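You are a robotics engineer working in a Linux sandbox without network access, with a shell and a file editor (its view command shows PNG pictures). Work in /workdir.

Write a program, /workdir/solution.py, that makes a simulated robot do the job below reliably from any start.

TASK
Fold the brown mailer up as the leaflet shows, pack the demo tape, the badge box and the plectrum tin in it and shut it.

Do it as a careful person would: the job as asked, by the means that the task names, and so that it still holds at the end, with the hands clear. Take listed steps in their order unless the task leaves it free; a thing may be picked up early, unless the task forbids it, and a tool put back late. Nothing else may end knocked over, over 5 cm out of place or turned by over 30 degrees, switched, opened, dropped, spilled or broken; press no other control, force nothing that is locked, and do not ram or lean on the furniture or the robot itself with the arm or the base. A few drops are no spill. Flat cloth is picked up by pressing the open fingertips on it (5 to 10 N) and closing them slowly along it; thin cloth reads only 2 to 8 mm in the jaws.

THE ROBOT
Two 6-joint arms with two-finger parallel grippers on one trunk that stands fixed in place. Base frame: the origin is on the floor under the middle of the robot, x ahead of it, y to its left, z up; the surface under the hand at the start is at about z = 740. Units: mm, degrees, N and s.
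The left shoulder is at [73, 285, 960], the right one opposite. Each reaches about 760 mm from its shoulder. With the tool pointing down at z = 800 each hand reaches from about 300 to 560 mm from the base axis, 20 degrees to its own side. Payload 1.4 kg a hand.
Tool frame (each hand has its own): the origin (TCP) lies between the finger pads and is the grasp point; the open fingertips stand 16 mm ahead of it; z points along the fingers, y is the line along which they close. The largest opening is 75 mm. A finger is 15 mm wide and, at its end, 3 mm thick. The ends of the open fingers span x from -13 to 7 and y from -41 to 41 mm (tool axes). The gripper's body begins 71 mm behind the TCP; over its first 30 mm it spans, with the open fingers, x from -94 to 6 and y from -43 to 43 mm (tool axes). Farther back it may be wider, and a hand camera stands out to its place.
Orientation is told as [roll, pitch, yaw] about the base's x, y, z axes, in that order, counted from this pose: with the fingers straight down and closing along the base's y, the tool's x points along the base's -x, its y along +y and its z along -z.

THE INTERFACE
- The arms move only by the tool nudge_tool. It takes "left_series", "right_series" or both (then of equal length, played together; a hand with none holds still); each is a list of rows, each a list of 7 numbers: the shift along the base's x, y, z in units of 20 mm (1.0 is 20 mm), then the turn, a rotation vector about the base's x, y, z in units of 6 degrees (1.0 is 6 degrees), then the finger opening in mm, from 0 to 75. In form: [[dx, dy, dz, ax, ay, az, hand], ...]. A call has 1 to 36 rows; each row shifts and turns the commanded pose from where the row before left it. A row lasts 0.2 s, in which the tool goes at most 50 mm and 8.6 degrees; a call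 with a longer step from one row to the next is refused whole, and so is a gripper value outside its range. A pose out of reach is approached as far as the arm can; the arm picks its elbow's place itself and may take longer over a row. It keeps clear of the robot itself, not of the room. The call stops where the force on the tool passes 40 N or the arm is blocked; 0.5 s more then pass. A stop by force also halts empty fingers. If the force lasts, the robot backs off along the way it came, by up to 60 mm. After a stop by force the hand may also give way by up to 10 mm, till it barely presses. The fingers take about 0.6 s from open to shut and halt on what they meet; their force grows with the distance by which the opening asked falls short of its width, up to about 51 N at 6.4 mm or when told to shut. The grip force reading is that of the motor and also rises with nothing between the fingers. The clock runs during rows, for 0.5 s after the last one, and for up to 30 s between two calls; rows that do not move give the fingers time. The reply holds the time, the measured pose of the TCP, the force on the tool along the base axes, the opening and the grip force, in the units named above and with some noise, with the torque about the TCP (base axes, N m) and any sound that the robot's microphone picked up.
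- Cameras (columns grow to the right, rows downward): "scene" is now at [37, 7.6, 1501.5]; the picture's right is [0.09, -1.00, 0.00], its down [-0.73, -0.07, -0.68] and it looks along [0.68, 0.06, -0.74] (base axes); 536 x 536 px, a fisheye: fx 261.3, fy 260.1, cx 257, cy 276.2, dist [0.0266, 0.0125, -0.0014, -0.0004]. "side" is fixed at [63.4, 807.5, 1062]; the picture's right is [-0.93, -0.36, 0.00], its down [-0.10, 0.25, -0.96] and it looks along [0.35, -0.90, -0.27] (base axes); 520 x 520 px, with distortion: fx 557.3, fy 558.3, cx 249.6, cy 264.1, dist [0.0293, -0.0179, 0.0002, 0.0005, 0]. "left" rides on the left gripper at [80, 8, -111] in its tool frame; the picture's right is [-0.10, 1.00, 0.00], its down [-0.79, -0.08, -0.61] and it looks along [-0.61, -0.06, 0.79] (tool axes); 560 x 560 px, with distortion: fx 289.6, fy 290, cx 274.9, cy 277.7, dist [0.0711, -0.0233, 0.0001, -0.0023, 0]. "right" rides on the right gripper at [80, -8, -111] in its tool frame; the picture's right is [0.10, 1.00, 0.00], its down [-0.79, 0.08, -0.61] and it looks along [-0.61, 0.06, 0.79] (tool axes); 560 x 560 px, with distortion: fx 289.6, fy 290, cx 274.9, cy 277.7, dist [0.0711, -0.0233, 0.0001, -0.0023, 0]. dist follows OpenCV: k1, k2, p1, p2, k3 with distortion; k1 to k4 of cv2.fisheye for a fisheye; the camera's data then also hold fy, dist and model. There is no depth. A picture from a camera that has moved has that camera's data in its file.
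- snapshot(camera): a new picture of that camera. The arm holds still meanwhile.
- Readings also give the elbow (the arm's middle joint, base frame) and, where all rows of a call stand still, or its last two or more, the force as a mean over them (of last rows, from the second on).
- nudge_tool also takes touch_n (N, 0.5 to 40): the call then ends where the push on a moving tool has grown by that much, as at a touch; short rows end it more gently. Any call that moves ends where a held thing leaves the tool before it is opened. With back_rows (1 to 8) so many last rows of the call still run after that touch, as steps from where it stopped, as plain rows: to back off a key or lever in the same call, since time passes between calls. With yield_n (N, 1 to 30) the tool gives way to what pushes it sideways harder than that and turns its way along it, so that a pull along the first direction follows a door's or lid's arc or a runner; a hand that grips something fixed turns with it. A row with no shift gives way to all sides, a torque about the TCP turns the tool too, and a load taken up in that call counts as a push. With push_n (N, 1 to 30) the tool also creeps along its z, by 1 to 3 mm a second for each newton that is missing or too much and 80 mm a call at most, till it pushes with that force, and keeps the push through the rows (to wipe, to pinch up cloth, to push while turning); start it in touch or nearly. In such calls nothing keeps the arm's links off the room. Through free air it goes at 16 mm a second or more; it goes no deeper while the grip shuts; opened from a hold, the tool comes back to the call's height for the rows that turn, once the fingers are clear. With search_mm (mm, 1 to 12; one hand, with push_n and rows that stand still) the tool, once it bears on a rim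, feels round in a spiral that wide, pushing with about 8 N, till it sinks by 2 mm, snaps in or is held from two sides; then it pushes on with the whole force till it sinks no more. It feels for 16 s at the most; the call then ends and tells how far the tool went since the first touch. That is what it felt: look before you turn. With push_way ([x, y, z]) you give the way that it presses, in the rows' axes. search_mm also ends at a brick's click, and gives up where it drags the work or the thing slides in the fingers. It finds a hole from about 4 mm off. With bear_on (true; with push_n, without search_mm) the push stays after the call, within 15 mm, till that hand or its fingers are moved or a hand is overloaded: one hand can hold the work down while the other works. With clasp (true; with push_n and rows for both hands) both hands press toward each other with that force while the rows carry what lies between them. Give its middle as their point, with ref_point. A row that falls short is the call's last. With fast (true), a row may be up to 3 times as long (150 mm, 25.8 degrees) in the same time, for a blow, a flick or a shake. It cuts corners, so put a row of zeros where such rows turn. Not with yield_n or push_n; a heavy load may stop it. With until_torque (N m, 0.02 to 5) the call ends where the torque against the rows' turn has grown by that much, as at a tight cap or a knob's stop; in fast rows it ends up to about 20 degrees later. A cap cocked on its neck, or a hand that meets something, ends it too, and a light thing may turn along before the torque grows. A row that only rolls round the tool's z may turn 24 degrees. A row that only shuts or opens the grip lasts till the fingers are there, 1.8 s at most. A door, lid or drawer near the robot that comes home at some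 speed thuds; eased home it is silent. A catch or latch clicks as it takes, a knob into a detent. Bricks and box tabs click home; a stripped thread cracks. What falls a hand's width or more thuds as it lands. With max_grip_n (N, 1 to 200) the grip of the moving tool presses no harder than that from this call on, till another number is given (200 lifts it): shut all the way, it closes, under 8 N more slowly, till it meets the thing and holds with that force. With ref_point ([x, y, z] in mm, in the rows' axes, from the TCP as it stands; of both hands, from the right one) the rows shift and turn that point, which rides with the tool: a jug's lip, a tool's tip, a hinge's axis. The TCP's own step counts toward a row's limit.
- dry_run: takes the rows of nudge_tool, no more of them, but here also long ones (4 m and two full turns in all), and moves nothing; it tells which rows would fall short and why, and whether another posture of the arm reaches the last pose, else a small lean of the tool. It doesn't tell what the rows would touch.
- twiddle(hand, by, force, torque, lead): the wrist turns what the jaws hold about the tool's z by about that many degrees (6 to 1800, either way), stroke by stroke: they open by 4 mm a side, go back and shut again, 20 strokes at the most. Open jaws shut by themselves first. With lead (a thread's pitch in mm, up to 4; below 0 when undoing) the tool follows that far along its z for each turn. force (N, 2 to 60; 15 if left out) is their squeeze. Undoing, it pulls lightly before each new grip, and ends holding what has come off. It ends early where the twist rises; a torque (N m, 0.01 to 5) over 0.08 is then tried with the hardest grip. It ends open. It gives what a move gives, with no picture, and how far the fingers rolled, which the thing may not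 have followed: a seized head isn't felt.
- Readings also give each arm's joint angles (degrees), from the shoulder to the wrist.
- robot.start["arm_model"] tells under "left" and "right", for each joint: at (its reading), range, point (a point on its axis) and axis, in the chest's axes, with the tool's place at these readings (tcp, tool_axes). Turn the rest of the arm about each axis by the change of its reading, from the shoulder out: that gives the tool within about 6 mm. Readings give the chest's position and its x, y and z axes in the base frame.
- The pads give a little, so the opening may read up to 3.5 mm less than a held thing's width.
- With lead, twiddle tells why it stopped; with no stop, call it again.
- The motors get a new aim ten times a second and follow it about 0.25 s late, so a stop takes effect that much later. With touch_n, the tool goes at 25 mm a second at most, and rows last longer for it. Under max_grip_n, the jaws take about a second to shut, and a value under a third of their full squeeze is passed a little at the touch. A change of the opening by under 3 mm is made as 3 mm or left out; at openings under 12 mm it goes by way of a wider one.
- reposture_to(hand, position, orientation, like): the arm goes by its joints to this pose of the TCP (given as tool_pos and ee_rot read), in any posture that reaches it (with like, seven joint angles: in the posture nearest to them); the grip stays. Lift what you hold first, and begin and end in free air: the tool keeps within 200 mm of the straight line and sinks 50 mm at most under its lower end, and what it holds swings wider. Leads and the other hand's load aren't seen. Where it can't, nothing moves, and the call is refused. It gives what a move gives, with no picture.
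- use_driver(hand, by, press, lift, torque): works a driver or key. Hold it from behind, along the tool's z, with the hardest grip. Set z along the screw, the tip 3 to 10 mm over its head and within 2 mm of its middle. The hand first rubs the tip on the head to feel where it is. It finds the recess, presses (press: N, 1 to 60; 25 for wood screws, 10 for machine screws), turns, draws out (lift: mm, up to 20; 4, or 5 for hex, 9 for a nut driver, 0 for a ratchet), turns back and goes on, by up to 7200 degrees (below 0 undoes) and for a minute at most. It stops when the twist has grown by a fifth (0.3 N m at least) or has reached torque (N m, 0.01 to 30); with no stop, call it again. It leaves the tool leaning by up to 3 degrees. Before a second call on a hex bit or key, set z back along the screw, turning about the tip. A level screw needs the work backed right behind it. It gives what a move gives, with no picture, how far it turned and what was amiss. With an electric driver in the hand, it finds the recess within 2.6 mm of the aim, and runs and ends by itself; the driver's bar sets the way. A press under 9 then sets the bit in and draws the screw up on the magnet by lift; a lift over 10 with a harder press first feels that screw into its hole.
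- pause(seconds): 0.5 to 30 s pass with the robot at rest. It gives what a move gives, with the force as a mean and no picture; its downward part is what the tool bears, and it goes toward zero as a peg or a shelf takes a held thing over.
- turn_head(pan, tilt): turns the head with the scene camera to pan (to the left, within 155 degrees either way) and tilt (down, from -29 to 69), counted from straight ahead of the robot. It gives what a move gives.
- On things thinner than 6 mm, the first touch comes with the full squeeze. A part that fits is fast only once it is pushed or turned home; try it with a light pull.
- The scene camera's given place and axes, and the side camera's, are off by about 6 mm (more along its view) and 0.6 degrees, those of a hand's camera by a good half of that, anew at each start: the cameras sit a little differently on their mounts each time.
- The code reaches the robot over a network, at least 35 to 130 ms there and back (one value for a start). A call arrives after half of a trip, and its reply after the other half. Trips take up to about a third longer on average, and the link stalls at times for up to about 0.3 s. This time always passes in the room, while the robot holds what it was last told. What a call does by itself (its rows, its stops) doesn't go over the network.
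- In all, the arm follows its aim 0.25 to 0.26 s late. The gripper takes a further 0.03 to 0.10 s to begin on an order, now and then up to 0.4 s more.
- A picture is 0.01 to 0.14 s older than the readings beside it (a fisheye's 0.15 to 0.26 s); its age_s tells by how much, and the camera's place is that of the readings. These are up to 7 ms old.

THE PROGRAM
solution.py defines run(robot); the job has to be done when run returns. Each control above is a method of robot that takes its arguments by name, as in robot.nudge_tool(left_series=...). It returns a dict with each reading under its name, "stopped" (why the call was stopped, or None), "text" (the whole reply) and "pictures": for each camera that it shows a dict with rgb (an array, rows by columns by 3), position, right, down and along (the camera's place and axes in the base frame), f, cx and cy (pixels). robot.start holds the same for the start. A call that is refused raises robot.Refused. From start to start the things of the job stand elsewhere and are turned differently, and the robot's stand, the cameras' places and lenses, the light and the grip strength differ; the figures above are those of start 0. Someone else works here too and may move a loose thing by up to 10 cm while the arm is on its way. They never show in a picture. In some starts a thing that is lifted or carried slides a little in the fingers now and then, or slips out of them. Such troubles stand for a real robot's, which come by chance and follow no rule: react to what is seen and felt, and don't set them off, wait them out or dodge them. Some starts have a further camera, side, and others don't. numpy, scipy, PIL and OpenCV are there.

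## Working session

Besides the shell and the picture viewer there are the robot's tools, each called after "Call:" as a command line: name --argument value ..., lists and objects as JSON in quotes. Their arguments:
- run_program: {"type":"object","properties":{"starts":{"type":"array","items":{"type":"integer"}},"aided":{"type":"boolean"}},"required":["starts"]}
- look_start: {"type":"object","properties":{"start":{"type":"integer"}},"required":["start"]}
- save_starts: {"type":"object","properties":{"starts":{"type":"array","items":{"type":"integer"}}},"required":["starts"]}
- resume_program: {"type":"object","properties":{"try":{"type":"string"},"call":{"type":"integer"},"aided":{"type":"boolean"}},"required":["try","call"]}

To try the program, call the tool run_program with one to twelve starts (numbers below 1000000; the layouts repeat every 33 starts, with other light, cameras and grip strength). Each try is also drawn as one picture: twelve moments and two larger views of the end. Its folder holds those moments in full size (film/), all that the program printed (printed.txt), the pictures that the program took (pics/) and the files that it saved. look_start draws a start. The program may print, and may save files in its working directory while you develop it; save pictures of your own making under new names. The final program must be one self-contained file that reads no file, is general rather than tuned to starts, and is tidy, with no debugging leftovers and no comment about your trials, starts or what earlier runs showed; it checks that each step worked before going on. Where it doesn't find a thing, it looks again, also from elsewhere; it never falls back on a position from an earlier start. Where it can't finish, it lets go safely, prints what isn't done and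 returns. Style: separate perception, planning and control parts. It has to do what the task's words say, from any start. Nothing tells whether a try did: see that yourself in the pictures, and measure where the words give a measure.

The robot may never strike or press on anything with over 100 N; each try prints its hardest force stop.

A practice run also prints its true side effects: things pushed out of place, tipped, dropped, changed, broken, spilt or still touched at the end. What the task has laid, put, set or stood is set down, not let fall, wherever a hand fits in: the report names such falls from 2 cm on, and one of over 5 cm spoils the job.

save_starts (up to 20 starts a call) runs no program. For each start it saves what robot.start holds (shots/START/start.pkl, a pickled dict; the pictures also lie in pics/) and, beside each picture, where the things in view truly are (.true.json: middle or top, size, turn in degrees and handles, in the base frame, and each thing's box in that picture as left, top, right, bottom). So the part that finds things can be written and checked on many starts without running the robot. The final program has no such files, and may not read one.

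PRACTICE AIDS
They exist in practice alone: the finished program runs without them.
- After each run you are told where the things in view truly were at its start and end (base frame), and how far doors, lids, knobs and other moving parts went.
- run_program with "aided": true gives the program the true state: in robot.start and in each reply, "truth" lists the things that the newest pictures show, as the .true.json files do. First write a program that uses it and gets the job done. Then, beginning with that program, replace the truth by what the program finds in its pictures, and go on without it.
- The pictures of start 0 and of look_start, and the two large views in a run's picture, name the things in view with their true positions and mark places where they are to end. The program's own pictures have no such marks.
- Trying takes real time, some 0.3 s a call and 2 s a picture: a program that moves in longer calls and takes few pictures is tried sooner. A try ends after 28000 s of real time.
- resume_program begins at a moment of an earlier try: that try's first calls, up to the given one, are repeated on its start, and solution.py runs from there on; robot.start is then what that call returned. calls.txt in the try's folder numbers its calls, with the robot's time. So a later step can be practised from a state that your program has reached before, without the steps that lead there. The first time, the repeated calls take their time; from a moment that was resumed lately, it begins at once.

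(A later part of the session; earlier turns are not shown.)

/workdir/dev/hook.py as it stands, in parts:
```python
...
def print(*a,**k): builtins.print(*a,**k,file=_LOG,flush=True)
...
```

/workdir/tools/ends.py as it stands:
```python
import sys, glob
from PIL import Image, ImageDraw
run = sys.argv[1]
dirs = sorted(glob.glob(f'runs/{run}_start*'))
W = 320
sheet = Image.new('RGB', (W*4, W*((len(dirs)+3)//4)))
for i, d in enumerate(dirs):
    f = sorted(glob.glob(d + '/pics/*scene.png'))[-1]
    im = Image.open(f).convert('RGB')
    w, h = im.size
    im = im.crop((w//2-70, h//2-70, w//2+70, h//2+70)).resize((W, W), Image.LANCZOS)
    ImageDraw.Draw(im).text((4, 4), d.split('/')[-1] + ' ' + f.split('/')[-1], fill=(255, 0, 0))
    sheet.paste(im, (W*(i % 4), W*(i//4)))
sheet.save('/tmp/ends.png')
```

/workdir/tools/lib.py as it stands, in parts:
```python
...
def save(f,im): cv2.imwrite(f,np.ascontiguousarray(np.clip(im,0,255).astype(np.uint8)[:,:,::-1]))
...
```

View /tmp/ends.png

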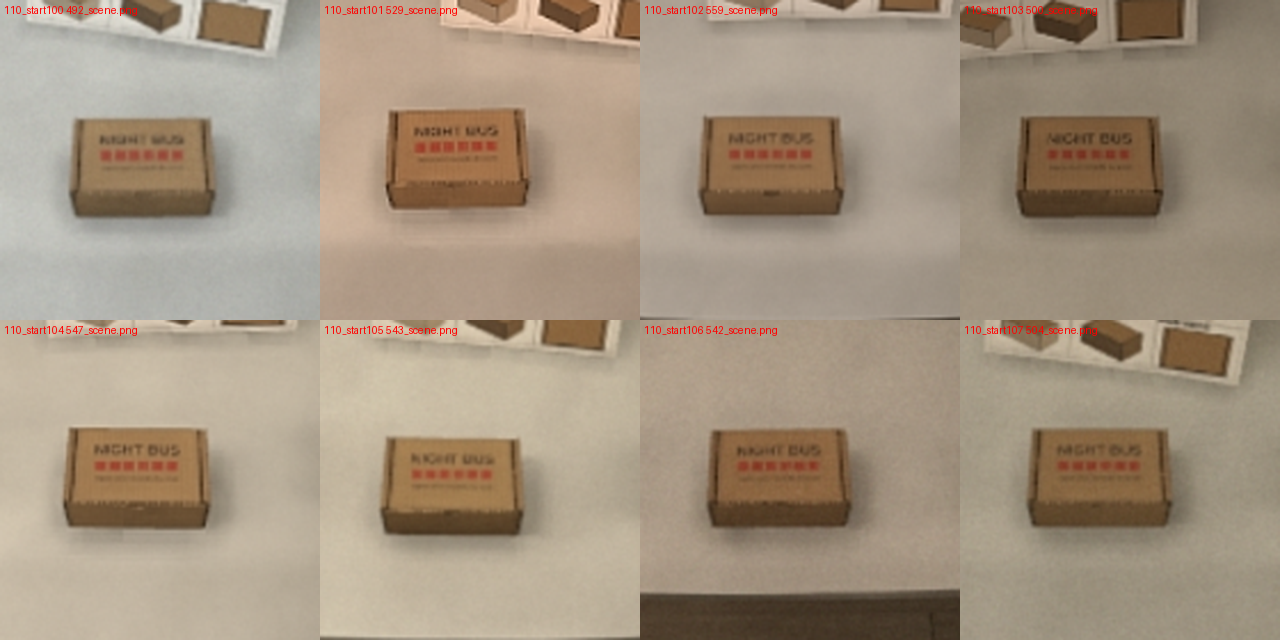

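Call:
run_program --starts '[108,109,110,111,112,113,114,115]' --aided false

```text
start 108: the program ran to its end; ended at 1039 s after 548 calls; force stops 0; side effects: none; picture: runs/111_start108/film.png
truly, at the start (base frame, mm): brown mailer middle [491.0, 159.0, 741.0], turned 178.0 degrees; demo tape middle [420.0, 445.0, 775.0], turned -78.0 degrees; brown mailer inside top [491.0, 155.0, 743.0], turned 178.0 degrees; badge box middle [504.0, -325.0, 749.0], turned 2.0 degrees; plectrum tin middle [303.0, -123.0, 748.0], turned -79.0 degrees; brown mailer right lid wing middle [378.0, -21.0, 741.0], turned to 0.0 degrees (shut 90.0, open 0.0); brown mailer right inner wall middle [285.0, 166.0, 741.0], turned to 0.0 degrees (shut 90.0, open 0.0); brown mailer right wall top middle [324.0, 165.0, 741.0], turned to 0.0 degrees (shut 90.0, open 0.0); brown mailer right back ear middle [375.0, 71.0, 741.0], turned to 0.0 degrees (shut 90.0, open 0.0); brown mailer right outer wall middle [364.0, 163.0, 741.0], turned to -0.0 degrees (shut 90.0, open 0.0); brown mailer right front ear middle [381.0, 254.0, 741.0], turned to -0.0 degrees (shut 90.0, open 0.0); brown mailer lid middle [485.0, -25.0, 741.0], turned to -0.0 degrees (shut 90.0, open 0.0); brown mailer tuck flap middle [482.0, -113.0, 741.0], turned to -0.0 degrees (shut 90.0, open 0.0); brown mailer back wall middle [488.0, 66.0, 741.0], turned to -0.0 degrees (shut 90.0, open 0.0); brown mailer front wall middle [494.0, 252.0, 741.0], turned to 0.0 degrees (shut 90.0, open 0.0); brown mailer left lid wing middle [591.0, -28.0, 741.0], turned to 0.0 degrees (shut 90.0, open 0.0)
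truly, at the end (base frame, mm): brown mailer middle [421.0, -5.0, 741.0], turned -90.0 degrees; demo tape middle [452.0, 2.0, 778.0], turned -89.0 degrees; brown mailer inside top [425.0, -5.0, 743.0], turned -90.0 degrees; badge box middle [407.0, -35.0, 752.0], turned -1.0 degrees; plectrum tin middle [408.0, 24.0, 751.0], turned 180.0 degrees; brown mailer right wall top middle [422.0, -93.0, 815.0], turned to 88.8 degrees (shut 90.0, open 0.0); brown mailer left wall top middle [421.0, 83.0, 814.0], turned to 93.4 degrees (shut 90.0, open 0.0)
truly, parts that move: brown mailer right lid wing turns from 90 (shut) to 0 (open) degrees: 0 at the start, -1.6 to 157.4 on the way, 89.9 at the end; brown mailer right inner wall turns from 90 (shut) to 0 (open) degrees: 0 at the start, -0.1 to 110.3 on the way, 90.7 at the end; brown mailer right wall top turns from 90 (shut) to 0 (open) degrees: 0 at the start, -0.4 to 99.5 on the way, 88.8 at the end; brown mailer right back ear turns from 90 (shut) to 0 (open) degrees: 0 at the start, -25.4 to 151.8 on the way, 89.5 at the end; brown mailer right outer wall turns from 90 (shut) to 0 (open) degrees: -0 at the start, -0 to 90.3 on the way, 89.6 at the end; brown mailer right front ear turns from 90 (shut) to 0 (open) degrees: -0 at the start, -73.8 to 151.8 on the way, 89.5 at the end; brown mailer lid turns from 90 (shut) to 0 (open) degrees: -0 at the start, -92.9 to 89.2 on the way, 88.9 at the end; brown mailer tuck flap turns from 90 (shut) to 0 (open) degrees: -0 at the start, -0 to 114.4 on the way, 90.7 at the end
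Starting over: stopped in row 17 (right hand): the held thing left the tool; the commanded pose is now the measured one.
The mailer is folded, packed and shut.

start 109: the program ran to its end; ended at 939 s after 479 calls; force stops 0; side effects: none; picture: runs/111_start109/film.png
truly, at the start (base frame, mm): brown mailer middle [260.0, 15.0, 741.0], turned -89.0 degrees; demo tape middle [422.0, 324.0, 775.0], turned -79.0 degrees; brown mailer inside top [264.0, 15.0, 743.0], turned -89.0 degrees; badge box middle [454.0, -234.0, 749.0], turned -63.0 degrees; plectrum tin middle [213.0, -385.0, 748.0], turned 77.0 degrees; brown mailer left back ear middle [351.0, 128.0, 741.0], turned to 0.0 degrees (shut 90.0, open 0.0); brown mailer right inner wall middle [262.0, -192.0, 741.0], turned to 0.0 degrees (shut 90.0, open 0.0); brown mailer back wall middle [353.0, 15.0, 741.0], turned to -0.0 degrees (shut 90.0, open 0.0); brown mailer left outer wall middle [259.0, 142.0, 741.0], turned to -0.0 degrees (shut 90.0, open 0.0); brown mailer right wall top middle [262.0, -153.0, 741.0], turned to 0.0 degrees (shut 90.0, open 0.0); brown mailer left wall top middle [259.0, 182.0, 741.0], turned to 0.0 degrees (shut 90.0, open 0.0); brown mailer right back ear middle [353.0, -97.0, 741.0], turned to 0.0 degrees (shut 90.0, open 0.0); brown mailer right outer wall middle [261.0, -113.0, 741.0], turned to -0.0 degrees (shut 90.0, open 0.0); brown mailer left lid wing middle [443.0, 123.0, 741.0], turned to 0.0 degrees (shut 90.0, open 0.0); brown mailer lid middle [445.0, 16.0, 741.0], turned to -0.0 degrees (shut 90.0, open 0.0); brown mailer left inner wall middle [258.0, 221.0, 741.0], turned to 0.0 degrees (shut 90.0, open 0.0)
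truly, at the end (base frame, mm): brown mailer middle [420.0, -1.0, 741.0], turned -90.0 degrees; demo tape middle [451.0, -3.0, 778.0], turned -89.0 degrees; brown mailer inside top [424.0, -1.0, 743.0], turned -90.0 degrees; badge box middle [403.0, -32.0, 752.0], turned 0.0 degrees; plectrum tin middle [402.0, 28.0, 751.0], turned 0.0 degrees; brown mailer right wall top middle [420.0, -89.0, 815.0], turned to 88.5 degrees (shut 90.0, open 0.0); brown mailer left wall top middle [419.0, 87.0, 815.0], turned to 88.9 degrees (shut 90.0, open 0.0)
truly, parts that move: brown mailer left back ear turns from 90 (shut) to 0 (open) degrees: 0 at the start, -27.6 to 152.4 on the way, 89.8 at the end; brown mailer right inner wall turns from 90 (shut) to 0 (open) degrees: 0 at the start, -0.3 to 104.2 on the way, 90.9 at the end; brown mailer back wall turns from 90 (shut) to 0 (open) degrees: -0 at the start, -0.1 to 148 on the way, 90.6 at the end; brown mailer left outer wall turns from 90 (shut) to 0 (open) degrees: -0 at the start, -0.7 to 90.3 on the way, 89.6 at the end; brown mailer right wall top turns from 90 (shut) to 0 (open) degrees: 0 at the start, -0.5 to 98.8 on the way, 88.5 at the end; brown mailer left wall top turns from 90 (shut) to 0 (open) degrees: 0 at the start, -0.4 to 99 on the way, 88.9 at the end; brown mailer right back ear turns from 90 (shut) to 0 (open) degrees: 0 at the start, -10.8 to 152.2 on the way, 89.5 at the end; brown mailer right outer wall turns from 90 (shut) to 0 (open) degrees: -0 at the start, -0.1 to 90.3 on the way, 89.6 at the end
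The mailer is folded, packed and shut.

start 110: the program ran to its end; ended at 965 s after 514 calls; force stops 0; side effects: none; picture: runs/111_start110/film.png
truly, at the start (base frame, mm): brown mailer middle [341.0, -174.0, 741.0], turned 95.0 degrees; demo tape middle [460.0, 161.0, 775.0], turned -81.0 degrees; brown mailer inside top [337.0, -174.0, 743.0], turned 95.0 degrees; badge box middle [316.0, -474.0, 749.0], turned -58.0 degrees; plectrum tin middle [439.0, -566.0, 748.0], turned 1.0 degrees; brown mailer right wall top middle [327.0, -7.0, 741.0], turned to 0.0 degrees (shut 90.0, open 0.0); brown mailer right inner wall middle [324.0, 32.0, 741.0], turned to 0.0 degrees (shut 90.0, open 0.0); brown mailer right outer wall middle [330.0, -47.0, 741.0], turned to -0.0 degrees (shut 90.0, open 0.0); brown mailer right back ear middle [240.0, -69.0, 741.0], turned to -0.0 degrees (shut 90.0, open 0.0); brown mailer left back ear middle [260.0, -294.0, 741.0], turned to 0.0 degrees (shut 90.0, open 0.0); brown mailer left inner wall middle [359.0, -379.0, 741.0], turned to 0.0 degrees (shut 90.0, open 0.0); brown mailer left wall top middle [356.0, -340.0, 741.0], turned to 0.0 degrees (shut 90.0, open 0.0); brown mailer right front ear middle [423.0, -53.0, 741.0], turned to -0.0 degrees (shut 90.0, open 0.0); brown mailer left outer wall middle [352.0, -301.0, 741.0], turned to -0.0 degrees (shut 90.0, open 0.0); brown mailer right lid wing middle [149.0, -83.0, 741.0], turned to 0.0 degrees (shut 90.0, open 0.0); brown mailer left lid wing middle [167.0, -296.0, 741.0], turned to 0.0 degrees (shut 90.0, open 0.0)
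truly, at the end (base frame, mm): brown mailer middle [422.0, -7.0, 741.0], turned -90.0 degrees; demo tape middle [453.0, -7.0, 778.0], turned -90.0 degrees; brown mailer inside top [426.0, -7.0, 743.0], turned -90.0 degrees; badge box middle [406.0, -41.0, 752.0], turned 0.0 degrees; plectrum tin middle [407.0, 17.0, 751.0], turned -1.0 degrees; brown mailer right wall top middle [422.0, -95.0, 815.0], turned to 88.1 degrees (shut 90.0, open 0.0)
truly, parts that move: brown mailer right wall top turns from 90 (shut) to 0 (open) degrees: 0 at the start, -0.6 to 99.6 on the way, 88.1 at the end; brown mailer right inner wall turns from 90 (shut) to 0 (open) degrees: 0 at the start, 0 to 108.7 on the way, 91.4 at the end; brown mailer right outer wall turns from 90 (shut) to 0 (open) degrees: -0 at the start, -0.2 to 90.3 on the way, 89.6 at the end; brown mailer right back ear turns from 90 (shut) to 0 (open) degrees: -0 at the start, -24.6 to 151.7 on the way, 89.5 at the end; brown mailer left back ear turns from 90 (shut) to 0 (open) degrees: 0 at the start, -9.1 to 152.6 on the way, 90 at the end; brown mailer left inner wall turns from 90 (shut) to 0 (open) degrees: 0 at the start, 0 to 111.1 on the way, 88.6 at the end; brown mailer left wall top turns from 90 (shut) to 0 (open) degrees: 0 at the start, -0.5 to 99.6 on the way, 90.8 at the end; brown mailer right front ear turns from 90 (shut) to 0 (open) degrees: -0 at the start, -72.4 to 152.8 on the way, 89.5 at the end
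The mailer is folded, packed and shut.

start 111: the program ran to its end; ended at 887 s after 454 calls; force stops 0; side effects: none; picture: runs/111_start111/film.png
truly, at the start (base frame, mm): brown mailer middle [475.0, -1.0, 741.0], turned 163.0 degrees; demo tape middle [356.0, 215.0, 775.0], turned -83.0 degrees; brown mailer inside top [474.0, -5.0, 743.0], turned 163.0 degrees; badge box middle [373.0, -391.0, 749.0], turned -104.0 degrees; plectrum tin middle [585.0, -425.0, 748.0], turned 106.0 degrees; brown mailer right inner wall middle [277.0, 57.0, 741.0], turned to 0.0 degrees (shut 90.0, open 0.0); brown mailer right wall top middle [315.0, 46.0, 741.0], turned to 0.0 degrees (shut 90.0, open 0.0); brown mailer right outer wall middle [353.0, 35.0, 741.0], turned to -0.0 degrees (shut 90.0, open 0.0); brown mailer right back ear middle [341.0, -57.0, 741.0], turned to 0.0 degrees (shut 90.0, open 0.0); brown mailer tuck flap middle [398.0, -262.0, 741.0], turned to -0.0 degrees (shut 90.0, open 0.0); brown mailer right front ear middle [393.0, 119.0, 741.0], turned to -0.0 degrees (shut 90.0, open 0.0); brown mailer right lid wing middle [321.0, -147.0, 741.0], turned to 0.0 degrees (shut 90.0, open 0.0); brown mailer lid middle [423.0, -178.0, 741.0], turned to -0.0 degrees (shut 90.0, open 0.0); brown mailer left lid wing middle [525.0, -208.0, 741.0], turned to 0.0 degrees (shut 90.0, open 0.0); brown mailer back wall middle [449.0, -91.0, 741.0], turned to -0.0 degrees (shut 90.0, open 0.0); brown mailer front wall middle [501.0, 88.0, 741.0], turned to 0.0 degrees (shut 90.0, open 0.0)
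truly, at the end (base frame, mm): brown mailer middle [425.0, 2.0, 741.0], turned -90.0 degrees; demo tape middle [454.0, 3.0, 778.0], turned -89.0 degrees; brown mailer inside top [429.0, 2.0, 743.0], turned -90.0 degrees; badge box middle [412.0, -30.0, 752.0], turned 0.0 degrees; plectrum tin middle [412.0, 30.0, 751.0], turned 1.0 degrees; brown mailer right wall top middle [425.0, -86.0, 815.0], turned to 89.0 degrees (shut 90.0, open 0.0); brown mailer left wall top middle [424.0, 89.0, 815.0], turned to 89.4 degrees (shut 90.0, open 0.0)
truly, parts that move: brown mailer right inner wall turns from 90 (shut) to 0 (open) degrees: 0 at the start, 0 to 106.2 on the way, 90.4 at the end; brown mailer right wall top turns from 90 (shut) to 0 (open) degrees: 0 at the start, -0.4 to 99.6 on the way, 89 at the end; brown mailer right outer wall turns from 90 (shut) to 0 (open) degrees: -0 at the start, -0.6 to 90.3 on the way, 89.6 at the end; brown mailer right back ear turns from 90 (shut) to 0 (open) degrees: 0 at the start, -24.9 to 152 on the way, 89.5 at the end; brown mailer tuck flap turns from 90 (shut) to 0 (open) degrees: -0 at the start, -1.2 to 113.3 on the way, 90.6 at the end; brown mailer right front ear turns from 90 (shut) to 0 (open) degrees: -0 at the start, -72.4 to 152.1 on the way, 89.5 at the end; brown mailer right lid wing turns from 90 (shut) to 0 (open) degrees: 0 at the start, -1.4 to 172 on the way, 97.5 at the end; brown mailer lid turns from 90 (shut) to 0 (open) degrees: -0 at the start, -89.8 to 89.3 on the way, 89.1 at the end
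The mailer is folded, packed and shut.

start 112: the program ran to its end; ended at 938 s after 486 calls; force stops 0; side effects: none; picture: runs/111_start112/film.png
truly, at the start (base frame, mm): brown mailer middle [408.0, 77.0, 741.0], turned 5.0 degrees; demo tape middle [469.0, 473.0, 775.0], turned -79.0 degrees; brown mailer inside top [408.0, 81.0, 743.0], turned 5.0 degrees; badge box middle [336.0, -187.0, 749.0], turned -54.0 degrees; plectrum tin middle [514.0, -131.0, 748.0], turned -92.0 degrees; brown mailer back wall middle [399.0, 170.0, 741.0], turned to -0.0 degrees (shut 90.0, open 0.0); brown mailer left back ear middle [287.0, 157.0, 741.0], turned to 0.0 degrees (shut 90.0, open 0.0); brown mailer left front ear middle [305.0, -25.0, 741.0], turned to -0.0 degrees (shut 90.0, open 0.0); brown mailer lid middle [390.0, 261.0, 741.0], turned to -0.0 degrees (shut 90.0, open 0.0); brown mailer left lid wing middle [284.0, 250.0, 741.0], turned to 0.0 degrees (shut 90.0, open 0.0); brown mailer front wall middle [417.0, -15.0, 741.0], turned to 0.0 degrees (shut 90.0, open 0.0); brown mailer left outer wall middle [281.0, 65.0, 741.0], turned to -0.0 degrees (shut 90.0, open 0.0); brown mailer right back ear middle [511.0, 179.0, 741.0], turned to 0.0 degrees (shut 90.0, open 0.0); brown mailer left wall top middle [241.0, 61.0, 741.0], turned to 0.0 degrees (shut 90.0, open 0.0); brown mailer tuck flap middle [382.0, 348.0, 741.0], turned to -0.0 degrees (shut 90.0, open 0.0); brown mailer right lid wing middle [497.0, 270.0, 741.0], turned to 0.0 degrees (shut 90.0, open 0.0)
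truly, at the end (base frame, mm): brown mailer middle [422.0, -4.0, 741.0], turned -90.0 degrees; demo tape middle [453.0, -4.0, 778.0], turned -91.0 degrees; brown mailer inside top [426.0, -4.0, 743.0], turned -90.0 degrees; badge box middle [408.0, -39.0, 752.0], turned 0.0 degrees; plectrum tin middle [409.0, 23.0, 751.0], turned 179.0 degrees; brown mailer right wall top middle [422.0, -92.0, 815.0], turned to 88.3 degrees (shut 90.0, open 0.0); brown mailer left wall top middle [422.0, 83.0, 814.0], turned to 93.2 degrees (shut 90.0, open 0.0)
truly, parts that move: brown mailer back wall turns from 90 (shut) to 0 (open) degrees: -0 at the start, -0 to 147.6 on the way, 89.9 at the end; brown mailer left back ear turns from 90 (shut) to 0 (open) degrees: 0 at the start, -26.1 to 151.8 on the way, 89.5 at the end; brown mailer left front ear turns from 90 (shut) to 0 (open) degrees: -0 at the start, -70.2 to 152.1 on the way, 89.5 at the end; brown mailer lid turns from 90 (shut) to 0 (open) degrees: -0 at the start, -91.5 to 89.6 on the way, 89.3 at the end; brown mailer left lid wing turns from 90 (shut) to 0 (open) degrees: 0 at the start, -1.8 to 172 on the way, 98.6 at the end; brown mailer front wall turns from 90 (shut) to 0 (open) degrees: 0 at the start, -0.4 to 158.9 on the way, 89.5 at the end; brown mailer left outer wall turns from 90 (shut) to 0 (open) degrees: -0 at the start, -1.5 to 90.3 on the way, 89.6 at the end; brown mailer right back ear turns from 90 (shut) to 0 (open) degrees: 0 at the start, -9.8 to 151.3 on the way, 89.5 at the end
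Starting over: stopped in row 16 (right hand): the held thing left the tool; the commanded pose is now the measured one.
The mailer is folded, packed and shut.

start 113: the program ran to its end; ended at 884 s after 451 calls; force stops 0; side effects: none; picture: runs/111_start113/film.png
truly, at the start (base frame, mm): brown mailer middle [441.0, -41.0, 741.0], turned 156.0 degrees; demo tape middle [320.0, 246.0, 775.0], turned -92.0 degrees; brown mailer inside top [439.0, -45.0, 743.0], turned 156.0 degrees; badge box middle [595.0, -288.0, 749.0], turned 109.0 degrees; plectrum tin middle [410.0, -418.0, 748.0], turned -73.0 degrees; brown mailer right inner wall middle [252.0, 42.0, 741.0], turned to 0.0 degrees (shut 90.0, open 0.0); brown mailer right wall top middle [288.0, 26.0, 741.0], turned to 0.0 degrees (shut 90.0, open 0.0); brown mailer right outer wall middle [324.0, 10.0, 741.0], turned to -0.0 degrees (shut 90.0, open 0.0); brown mailer right front ear middle [375.0, 88.0, 741.0], turned to -0.0 degrees (shut 90.0, open 0.0); brown mailer right back ear middle [301.0, -80.0, 741.0], turned to 0.0 degrees (shut 90.0, open 0.0); brown mailer tuck flap middle [331.0, -290.0, 741.0], turned to -0.0 degrees (shut 90.0, open 0.0); brown mailer lid middle [366.0, -210.0, 741.0], turned to -0.0 degrees (shut 90.0, open 0.0); brown mailer right lid wing middle [269.0, -166.0, 741.0], turned to 0.0 degrees (shut 90.0, open 0.0); brown mailer back wall middle [403.0, -126.0, 741.0], turned to -0.0 degrees (shut 90.0, open 0.0); brown mailer left lid wing middle [464.0, -252.0, 741.0], turned to 0.0 degrees (shut 90.0, open 0.0); brown mailer front wall middle [478.0, 44.0, 741.0], turned to 0.0 degrees (shut 90.0, open 0.0)
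truly, at the end (base frame, mm): brown mailer middle [420.0, -10.0, 741.0], turned -90.0 degrees; demo tape middle [450.0, -8.0, 778.0], turned -90.0 degrees; brown mailer inside top [424.0, -10.0, 743.0], turned -90.0 degrees; badge box middle [406.0, -41.0, 752.0], turned 0.0 degrees; plectrum tin middle [408.0, 18.0, 751.0], turned 0.0 degrees; brown mailer right wall top middle [421.0, -98.0, 815.0], turned to 87.9 degrees (shut 90.0, open 0.0); brown mailer left wall top middle [420.0, 78.0, 814.0], turned to 91.1 degrees (shut 90.0, open 0.0)
truly, parts that move: brown mailer right inner wall turns from 90 (shut) to 0 (open) degrees: 0 at the start, 0 to 110.4 on the way, 91.5 at the end; brown mailer right wall top turns from 90 (shut) to 0 (open) degrees: 0 at the start, -0.5 to 99.1 on the way, 87.9 at the end; brown mailer right outer wall turns from 90 (shut) to 0 (open) degrees: -0 at the start, -0.3 to 90.3 on the way, 89.6 at the end; brown mailer right front ear turns from 90 (shut) to 0 (open) degrees: -0 at the start, -73.5 to 151.8 on the way, 89.5 at the end; brown mailer right back ear turns from 90 (shut) to 0 (open) degrees: 0 at the start, -27 to 151.9 on the way, 89.5 at the end; brown mailer tuck flap turns from 90 (shut) to 0 (open) degrees: -0 at the start, -1 to 114.3 on the way, 90.4 at the end; brown mailer lid turns from 90 (shut) to 0 (open) degrees: -0 at the start, -92.2 to 89.4 on the way, 89.3 at the end; brown mailer right lid wing turns from 90 (shut) to 0 (open) degrees: 0 at the start, -2.2 to 172 on the way, 98.1 at the end
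The mailer is folded, packed and shut.

start 114: the program ran to its end; ended at 892 s after 451 calls; force stops 0; side effects: none; picture: runs/111_start114/film.png
truly, at the start (base frame, mm): brown mailer middle [402.0, 8.0, 741.0], turned -106.0 degrees; demo tape middle [538.0, 387.0, 775.0], turned -91.0 degrees; brown mailer inside top [406.0, 7.0, 743.0], turned -106.0 degrees; badge box middle [587.0, -323.0, 749.0], turned -105.0 degrees; plectrum tin middle [456.0, -254.0, 748.0], turned 50.0 degrees; brown mailer left front ear middle [345.0, 141.0, 741.0], turned to -0.0 degrees (shut 90.0, open 0.0); brown mailer front wall middle [313.0, 33.0, 741.0], turned to -0.0 degrees (shut 90.0, open 0.0); brown mailer left outer wall middle [437.0, 130.0, 741.0], turned to -0.0 degrees (shut 90.0, open 0.0); brown mailer left wall top middle [448.0, 169.0, 741.0], turned to 0.0 degrees (shut 90.0, open 0.0); brown mailer left inner wall middle [458.0, 207.0, 741.0], turned to 0.0 degrees (shut 90.0, open 0.0); brown mailer right front ear middle [283.0, -76.0, 741.0], turned to -0.0 degrees (shut 90.0, open 0.0); brown mailer left back ear middle [521.0, 91.0, 741.0], turned to 0.0 degrees (shut 90.0, open 0.0); brown mailer back wall middle [492.0, -18.0, 741.0], turned to -0.0 degrees (shut 90.0, open 0.0); brown mailer right outer wall middle [367.0, -115.0, 741.0], turned to -0.0 degrees (shut 90.0, open 0.0); brown mailer right wall top middle [357.0, -153.0, 741.0], turned to 0.0 degrees (shut 90.0, open 0.0); brown mailer right back ear middle [460.0, -126.0, 741.0], turned to 0.0 degrees (shut 90.0, open 0.0)
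truly, at the end (base frame, mm): brown mailer middle [425.0, 2.0, 741.0], turned -90.0 degrees; demo tape middle [456.0, 6.0, 778.0], turned -90.0 degrees; brown mailer inside top [429.0, 2.0, 743.0], turned -90.0 degrees; badge box middle [412.0, -30.0, 752.0], turned -180.0 degrees; plectrum tin middle [412.0, 29.0, 751.0], turned 0.0 degrees; brown mailer right wall top middle [425.0, -86.0, 815.0], turned to 85.2 degrees (shut 90.0, open 0.0); brown mailer left wall top middle [425.0, 90.0, 814.0], turned to 92.6 degrees (shut 90.0, open 0.0)
truly, parts that move: brown mailer left front ear turns from 90 (shut) to 0 (open) degrees: -0 at the start, -70.2 to 152.6 on the way, 89.5 at the end; brown mailer front wall turns from 90 (shut) to 0 (open) degrees: -0 at the start, -0 to 158.9 on the way, 89.3 at the end; brown mailer left outer wall turns from 90 (shut) to 0 (open) degrees: -0 at the start, -3.1 to 90.3 on the way, 89.6 at the end; brown mailer left wall top turns from 90 (shut) to 0 (open) degrees: 0 at the start, -0.5 to 99.4 on the way, 92.6 at the end; brown mailer left inner wall turns from 90 (shut) to 0 (open) degrees: 0 at the start, 0 to 105.7 on the way, 86.8 at the end; brown mailer right front ear turns from 90 (shut) to 0 (open) degrees: -0 at the start, -70.2 to 152.4 on the way, 89.5 at the end; brown mailer left back ear turns from 90 (shut) to 0 (open) degrees: 0 at the start, -10 to 151.2 on the way, 89.5 at the end; brown mailer back wall turns from 90 (shut) to 0 (open) degrees: -0 at the start, -0.1 to 147.6 on the way, 90.6 at the end
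The mailer is folded, packed and shut.

start 115: the program ran to its end; ended at 886 s after 443 calls; force stops 0; side effects: none; picture: runs/111_start115/film.png
truly, at the start (base frame, mm): brown mailer middle [477.0, 11.0, 741.0], turned -143.0 degrees; demo tape middle [419.0, 324.0, 775.0], turned -64.0 degrees; brown mailer inside top [480.0, 7.0, 743.0], turned -143.0 degrees; badge box middle [328.0, -456.0, 749.0], turned -21.0 degrees; plectrum tin middle [347.0, -257.0, 748.0], turned 55.0 degrees; brown mailer right front ear middle [332.0, 16.0, 741.0], turned to -0.0 degrees (shut 90.0, open 0.0); brown mailer front wall middle [421.0, 85.0, 741.0], turned to 0.0 degrees (shut 90.0, open 0.0); brown mailer right inner wall middle [313.0, -114.0, 741.0], turned to 0.0 degrees (shut 90.0, open 0.0); brown mailer right back ear middle [443.0, -130.0, 741.0], turned to 0.0 degrees (shut 90.0, open 0.0); brown mailer right wall top middle [344.0, -90.0, 741.0], turned to 0.0 degrees (shut 90.0, open 0.0); brown mailer right lid wing middle [503.0, -200.0, 741.0], turned to 0.0 degrees (shut 90.0, open 0.0); brown mailer right outer wall middle [376.0, -66.0, 741.0], turned to -0.0 degrees (shut 90.0, open 0.0); brown mailer left front ear middle [512.0, 152.0, 741.0], turned to -0.0 degrees (shut 90.0, open 0.0); brown mailer back wall middle [534.0, -64.0, 741.0], turned to -0.0 degrees (shut 90.0, open 0.0); brown mailer lid middle [589.0, -137.0, 741.0], turned to -0.0 degrees (shut 90.0, open 0.0); brown mailer left outer wall middle [579.0, 88.0, 741.0], turned to -0.0 degrees (shut 90.0, open 0.0)
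truly, at the end (base frame, mm): brown mailer middle [420.0, 3.0, 741.0], turned -89.0 degrees; demo tape middle [448.0, 5.0, 778.0], turned -89.0 degrees; brown mailer inside top [424.0, 3.0, 743.0], turned -89.0 degrees; badge box middle [407.0, -25.0, 752.0], turned 1.0 degrees; plectrum tin middle [407.0, 30.0, 751.0], turned 0.0 degrees; brown mailer right wall top middle [421.0, -84.0, 815.0], turned to 88.9 degrees (shut 90.0, open 0.0); brown mailer left wall top middle [420.0, 91.0, 814.0], turned to 93.1 degrees (shut 90.0, open 0.0)
truly, parts that move: brown mailer right front ear turns from 90 (shut) to 0 (open) degrees: -0 at the start, -72.1 to 152.4 on the way, 89.5 at the end; brown mailer front wall turns from 90 (shut) to 0 (open) degrees: 0 at the start, 0 to 159.5 on the way, 89.3 at the end; brown mailer right inner wall turns from 90 (shut) to 0 (open) degrees: 0 at the start, -0.1 to 110.4 on the way, 90.5 at the end; brown mailer right back ear turns from 90 (shut) to 0 (open) degrees: 0 at the start, -25.9 to 152 on the way, 89.5 at the end; brown mailer right wall top turns from 90 (shut) to 0 (open) degrees: 0 at the start, -0.5 to 99.3 on the way, 88.9 at the end; brown mailer right lid wing turns from 90 (shut) to 0 (open) degrees: 0 at the start, -1.2 to 172 on the way, 95.7 at the end; brown mailer right outer wall turns from 90 (shut) to 0 (open) degrees: -0 at the start, -1.5 to 90.3 on the way, 89.6 at the end; brown mailer left front ear turns from 90 (shut) to 0 (open) degrees: -0 at the start, -72.1 to 152.4 on the way, 89.5 at the end
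The mailer is folded, packed and shut.
```

```bash
cd /workdir && python3 tools/ends.py 111; cmp solution.py runs/111_start108/solution.py && echo same; grep -n "Starting over" -B22 -A14 solution.py | sed -n 1,90p
```

```text
same
2008-            if blank is None or max(offset_from(blank, (*self.mailer.pos[:2], self.mailer.yaw))) > 2:
2009-                shots = []
2010-                continue
2011-            errors, exact, count = calibrate(blank, shots)
2012-            if count >= 6:
2013-                break
2014-        else:
2015-            raise Trouble('the flat blank cannot be made out')
2016-        head = locate_camera(scene, exact).cameras[0]
2017-        self.mailer, self.body.head_pose, self.body.table_edge = exact, (head.pos, head.R), near_edge(head)
2018-        for hand, arm in self.arms.items():
2019-            self.body.tints[hand] = np.median([shot.camera.tint for shot in shots if shot.hand == hand], 0)
2020-            ARM_ERRORS[hand] = errors[hand]
2021-            arm.rebase()
2022-
2023-    # Trying
2024-
2025-    def goes_well(self, action):
2026-        """Do something; at a trouble, free the hands."""
2027-        try:
2028-            action()
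2029-        except Trouble as trouble:
2030:            print(f'Starting over: {trouble}.')
2031-            self.back_out()
2032-            return False
2033-        return True
2034-
2035-    def achieve(self, done, attempt, look, tries=TRIES):
2036-        """Make attempts, and look after each, till a thing is done."""
2037-        for _ in range(tries):
2038-            if done():
2039-                return
2040-            self.goes_well(attempt)
2041-            if not self.goes_well(look):
2042-                look()
2043-        if not done():
2044-            raise Trouble(f'it did not work in {tries} attempts')
```

View /tmp/ends.png

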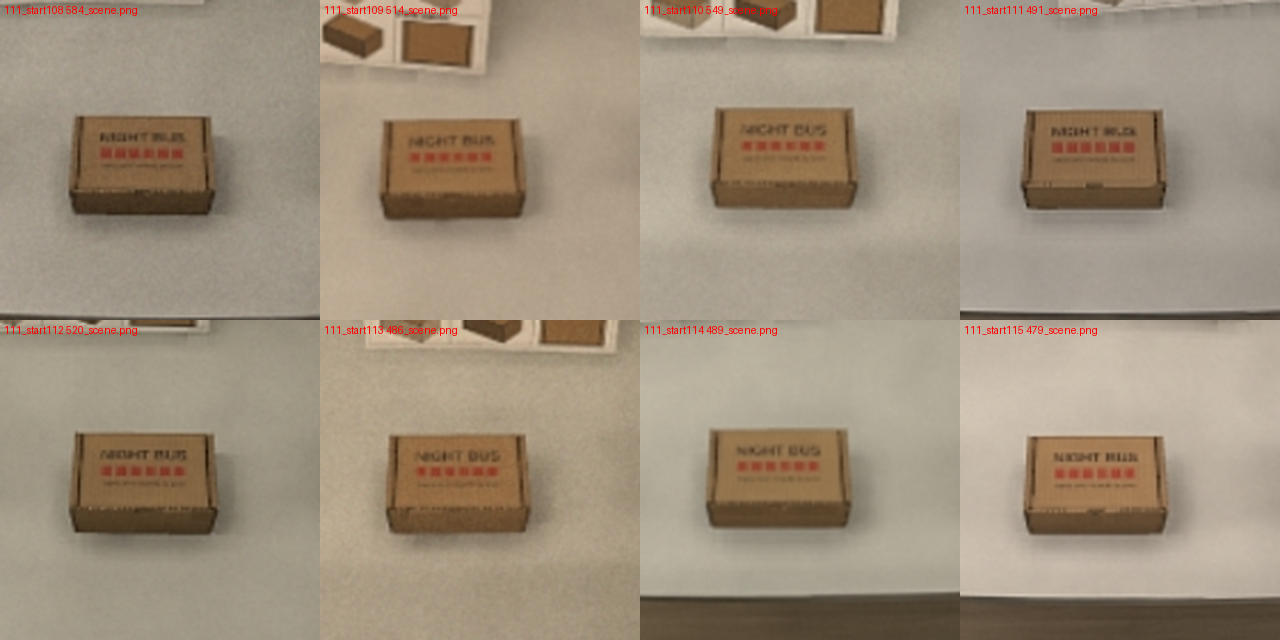

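View /workdir/runs/111_start108/film.png

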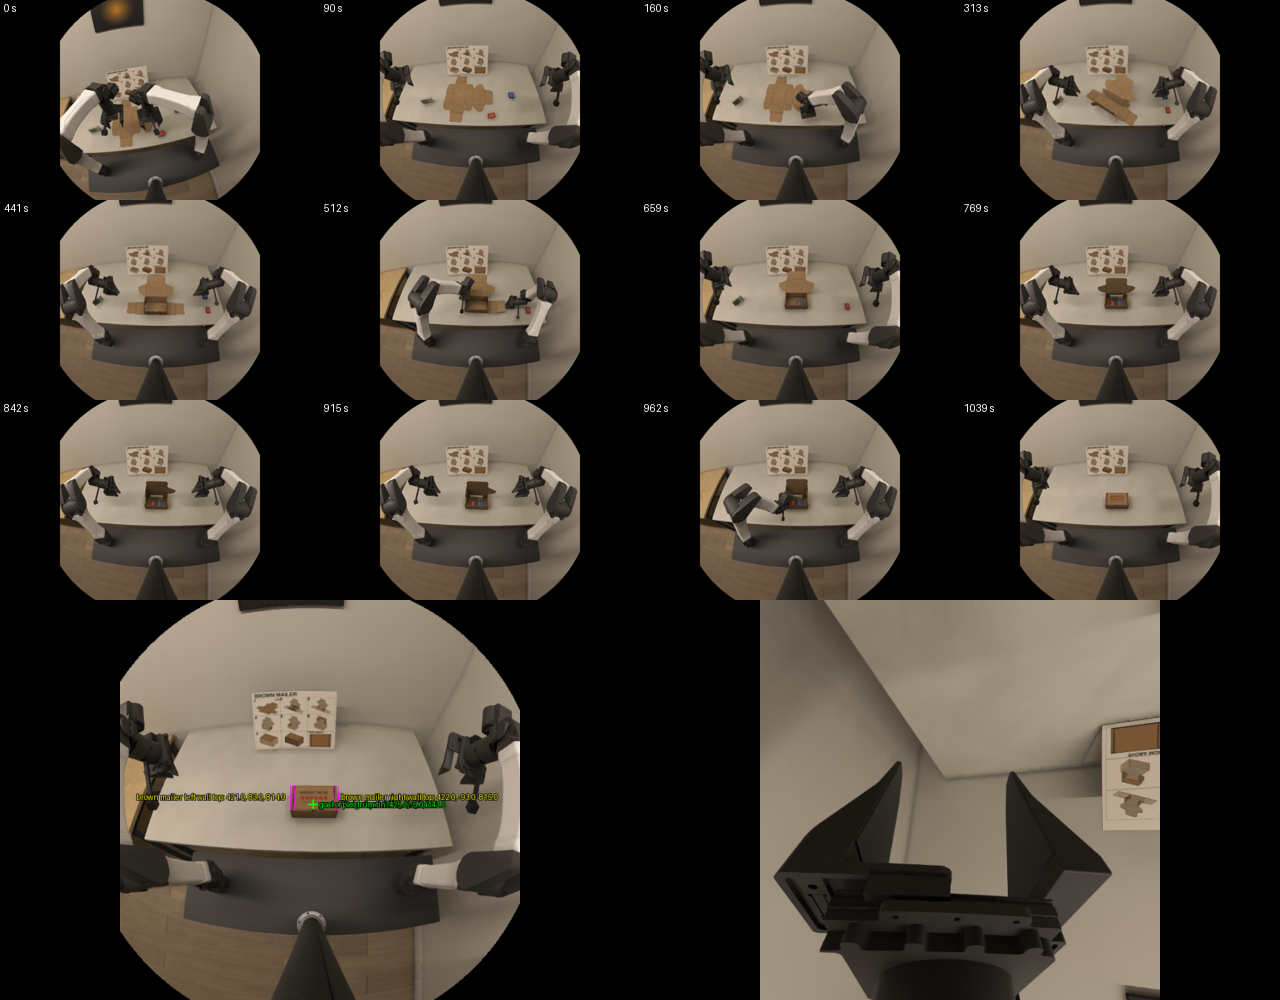

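```bash
cd /workdir && cat > tools/scenes.py <<'EOF'
import sys, glob
from PIL import Image, ImageDraw
d = sys.argv[1]
fs = sorted(glob.glob(d + '/pics/*scene.png'))
W, H, N = 213, 110, 6
sheet = Image.new('RGB', (W*N, H*((len(fs)+N-1)//N)))
for i, f in enumerate(fs):
    im = Image.open(f).convert('RGB')
    w, h = im.size
    im = im.crop((w//2-155, h//2-85, w//2+155, h//2+75)).resize((W, H), Image.LANCZOS)
    ImageDraw.Draw(im).text((4, 4), f.split('/')[-1][:3], fill=(255, 0, 0))
    sheet.paste(im, (W*(i % N), H*(i//N)))
sheet.save(sys.argv[2]); print(len(fs), sheet.size)
EOF
python3 tools/scenes.py runs/111_start108 /tmp/s108.png; python3 tools/scenes.py runs/111_start112 /tmp/s112.png
```

```text
49 (1278, 990)
44 (1278, 880)
```

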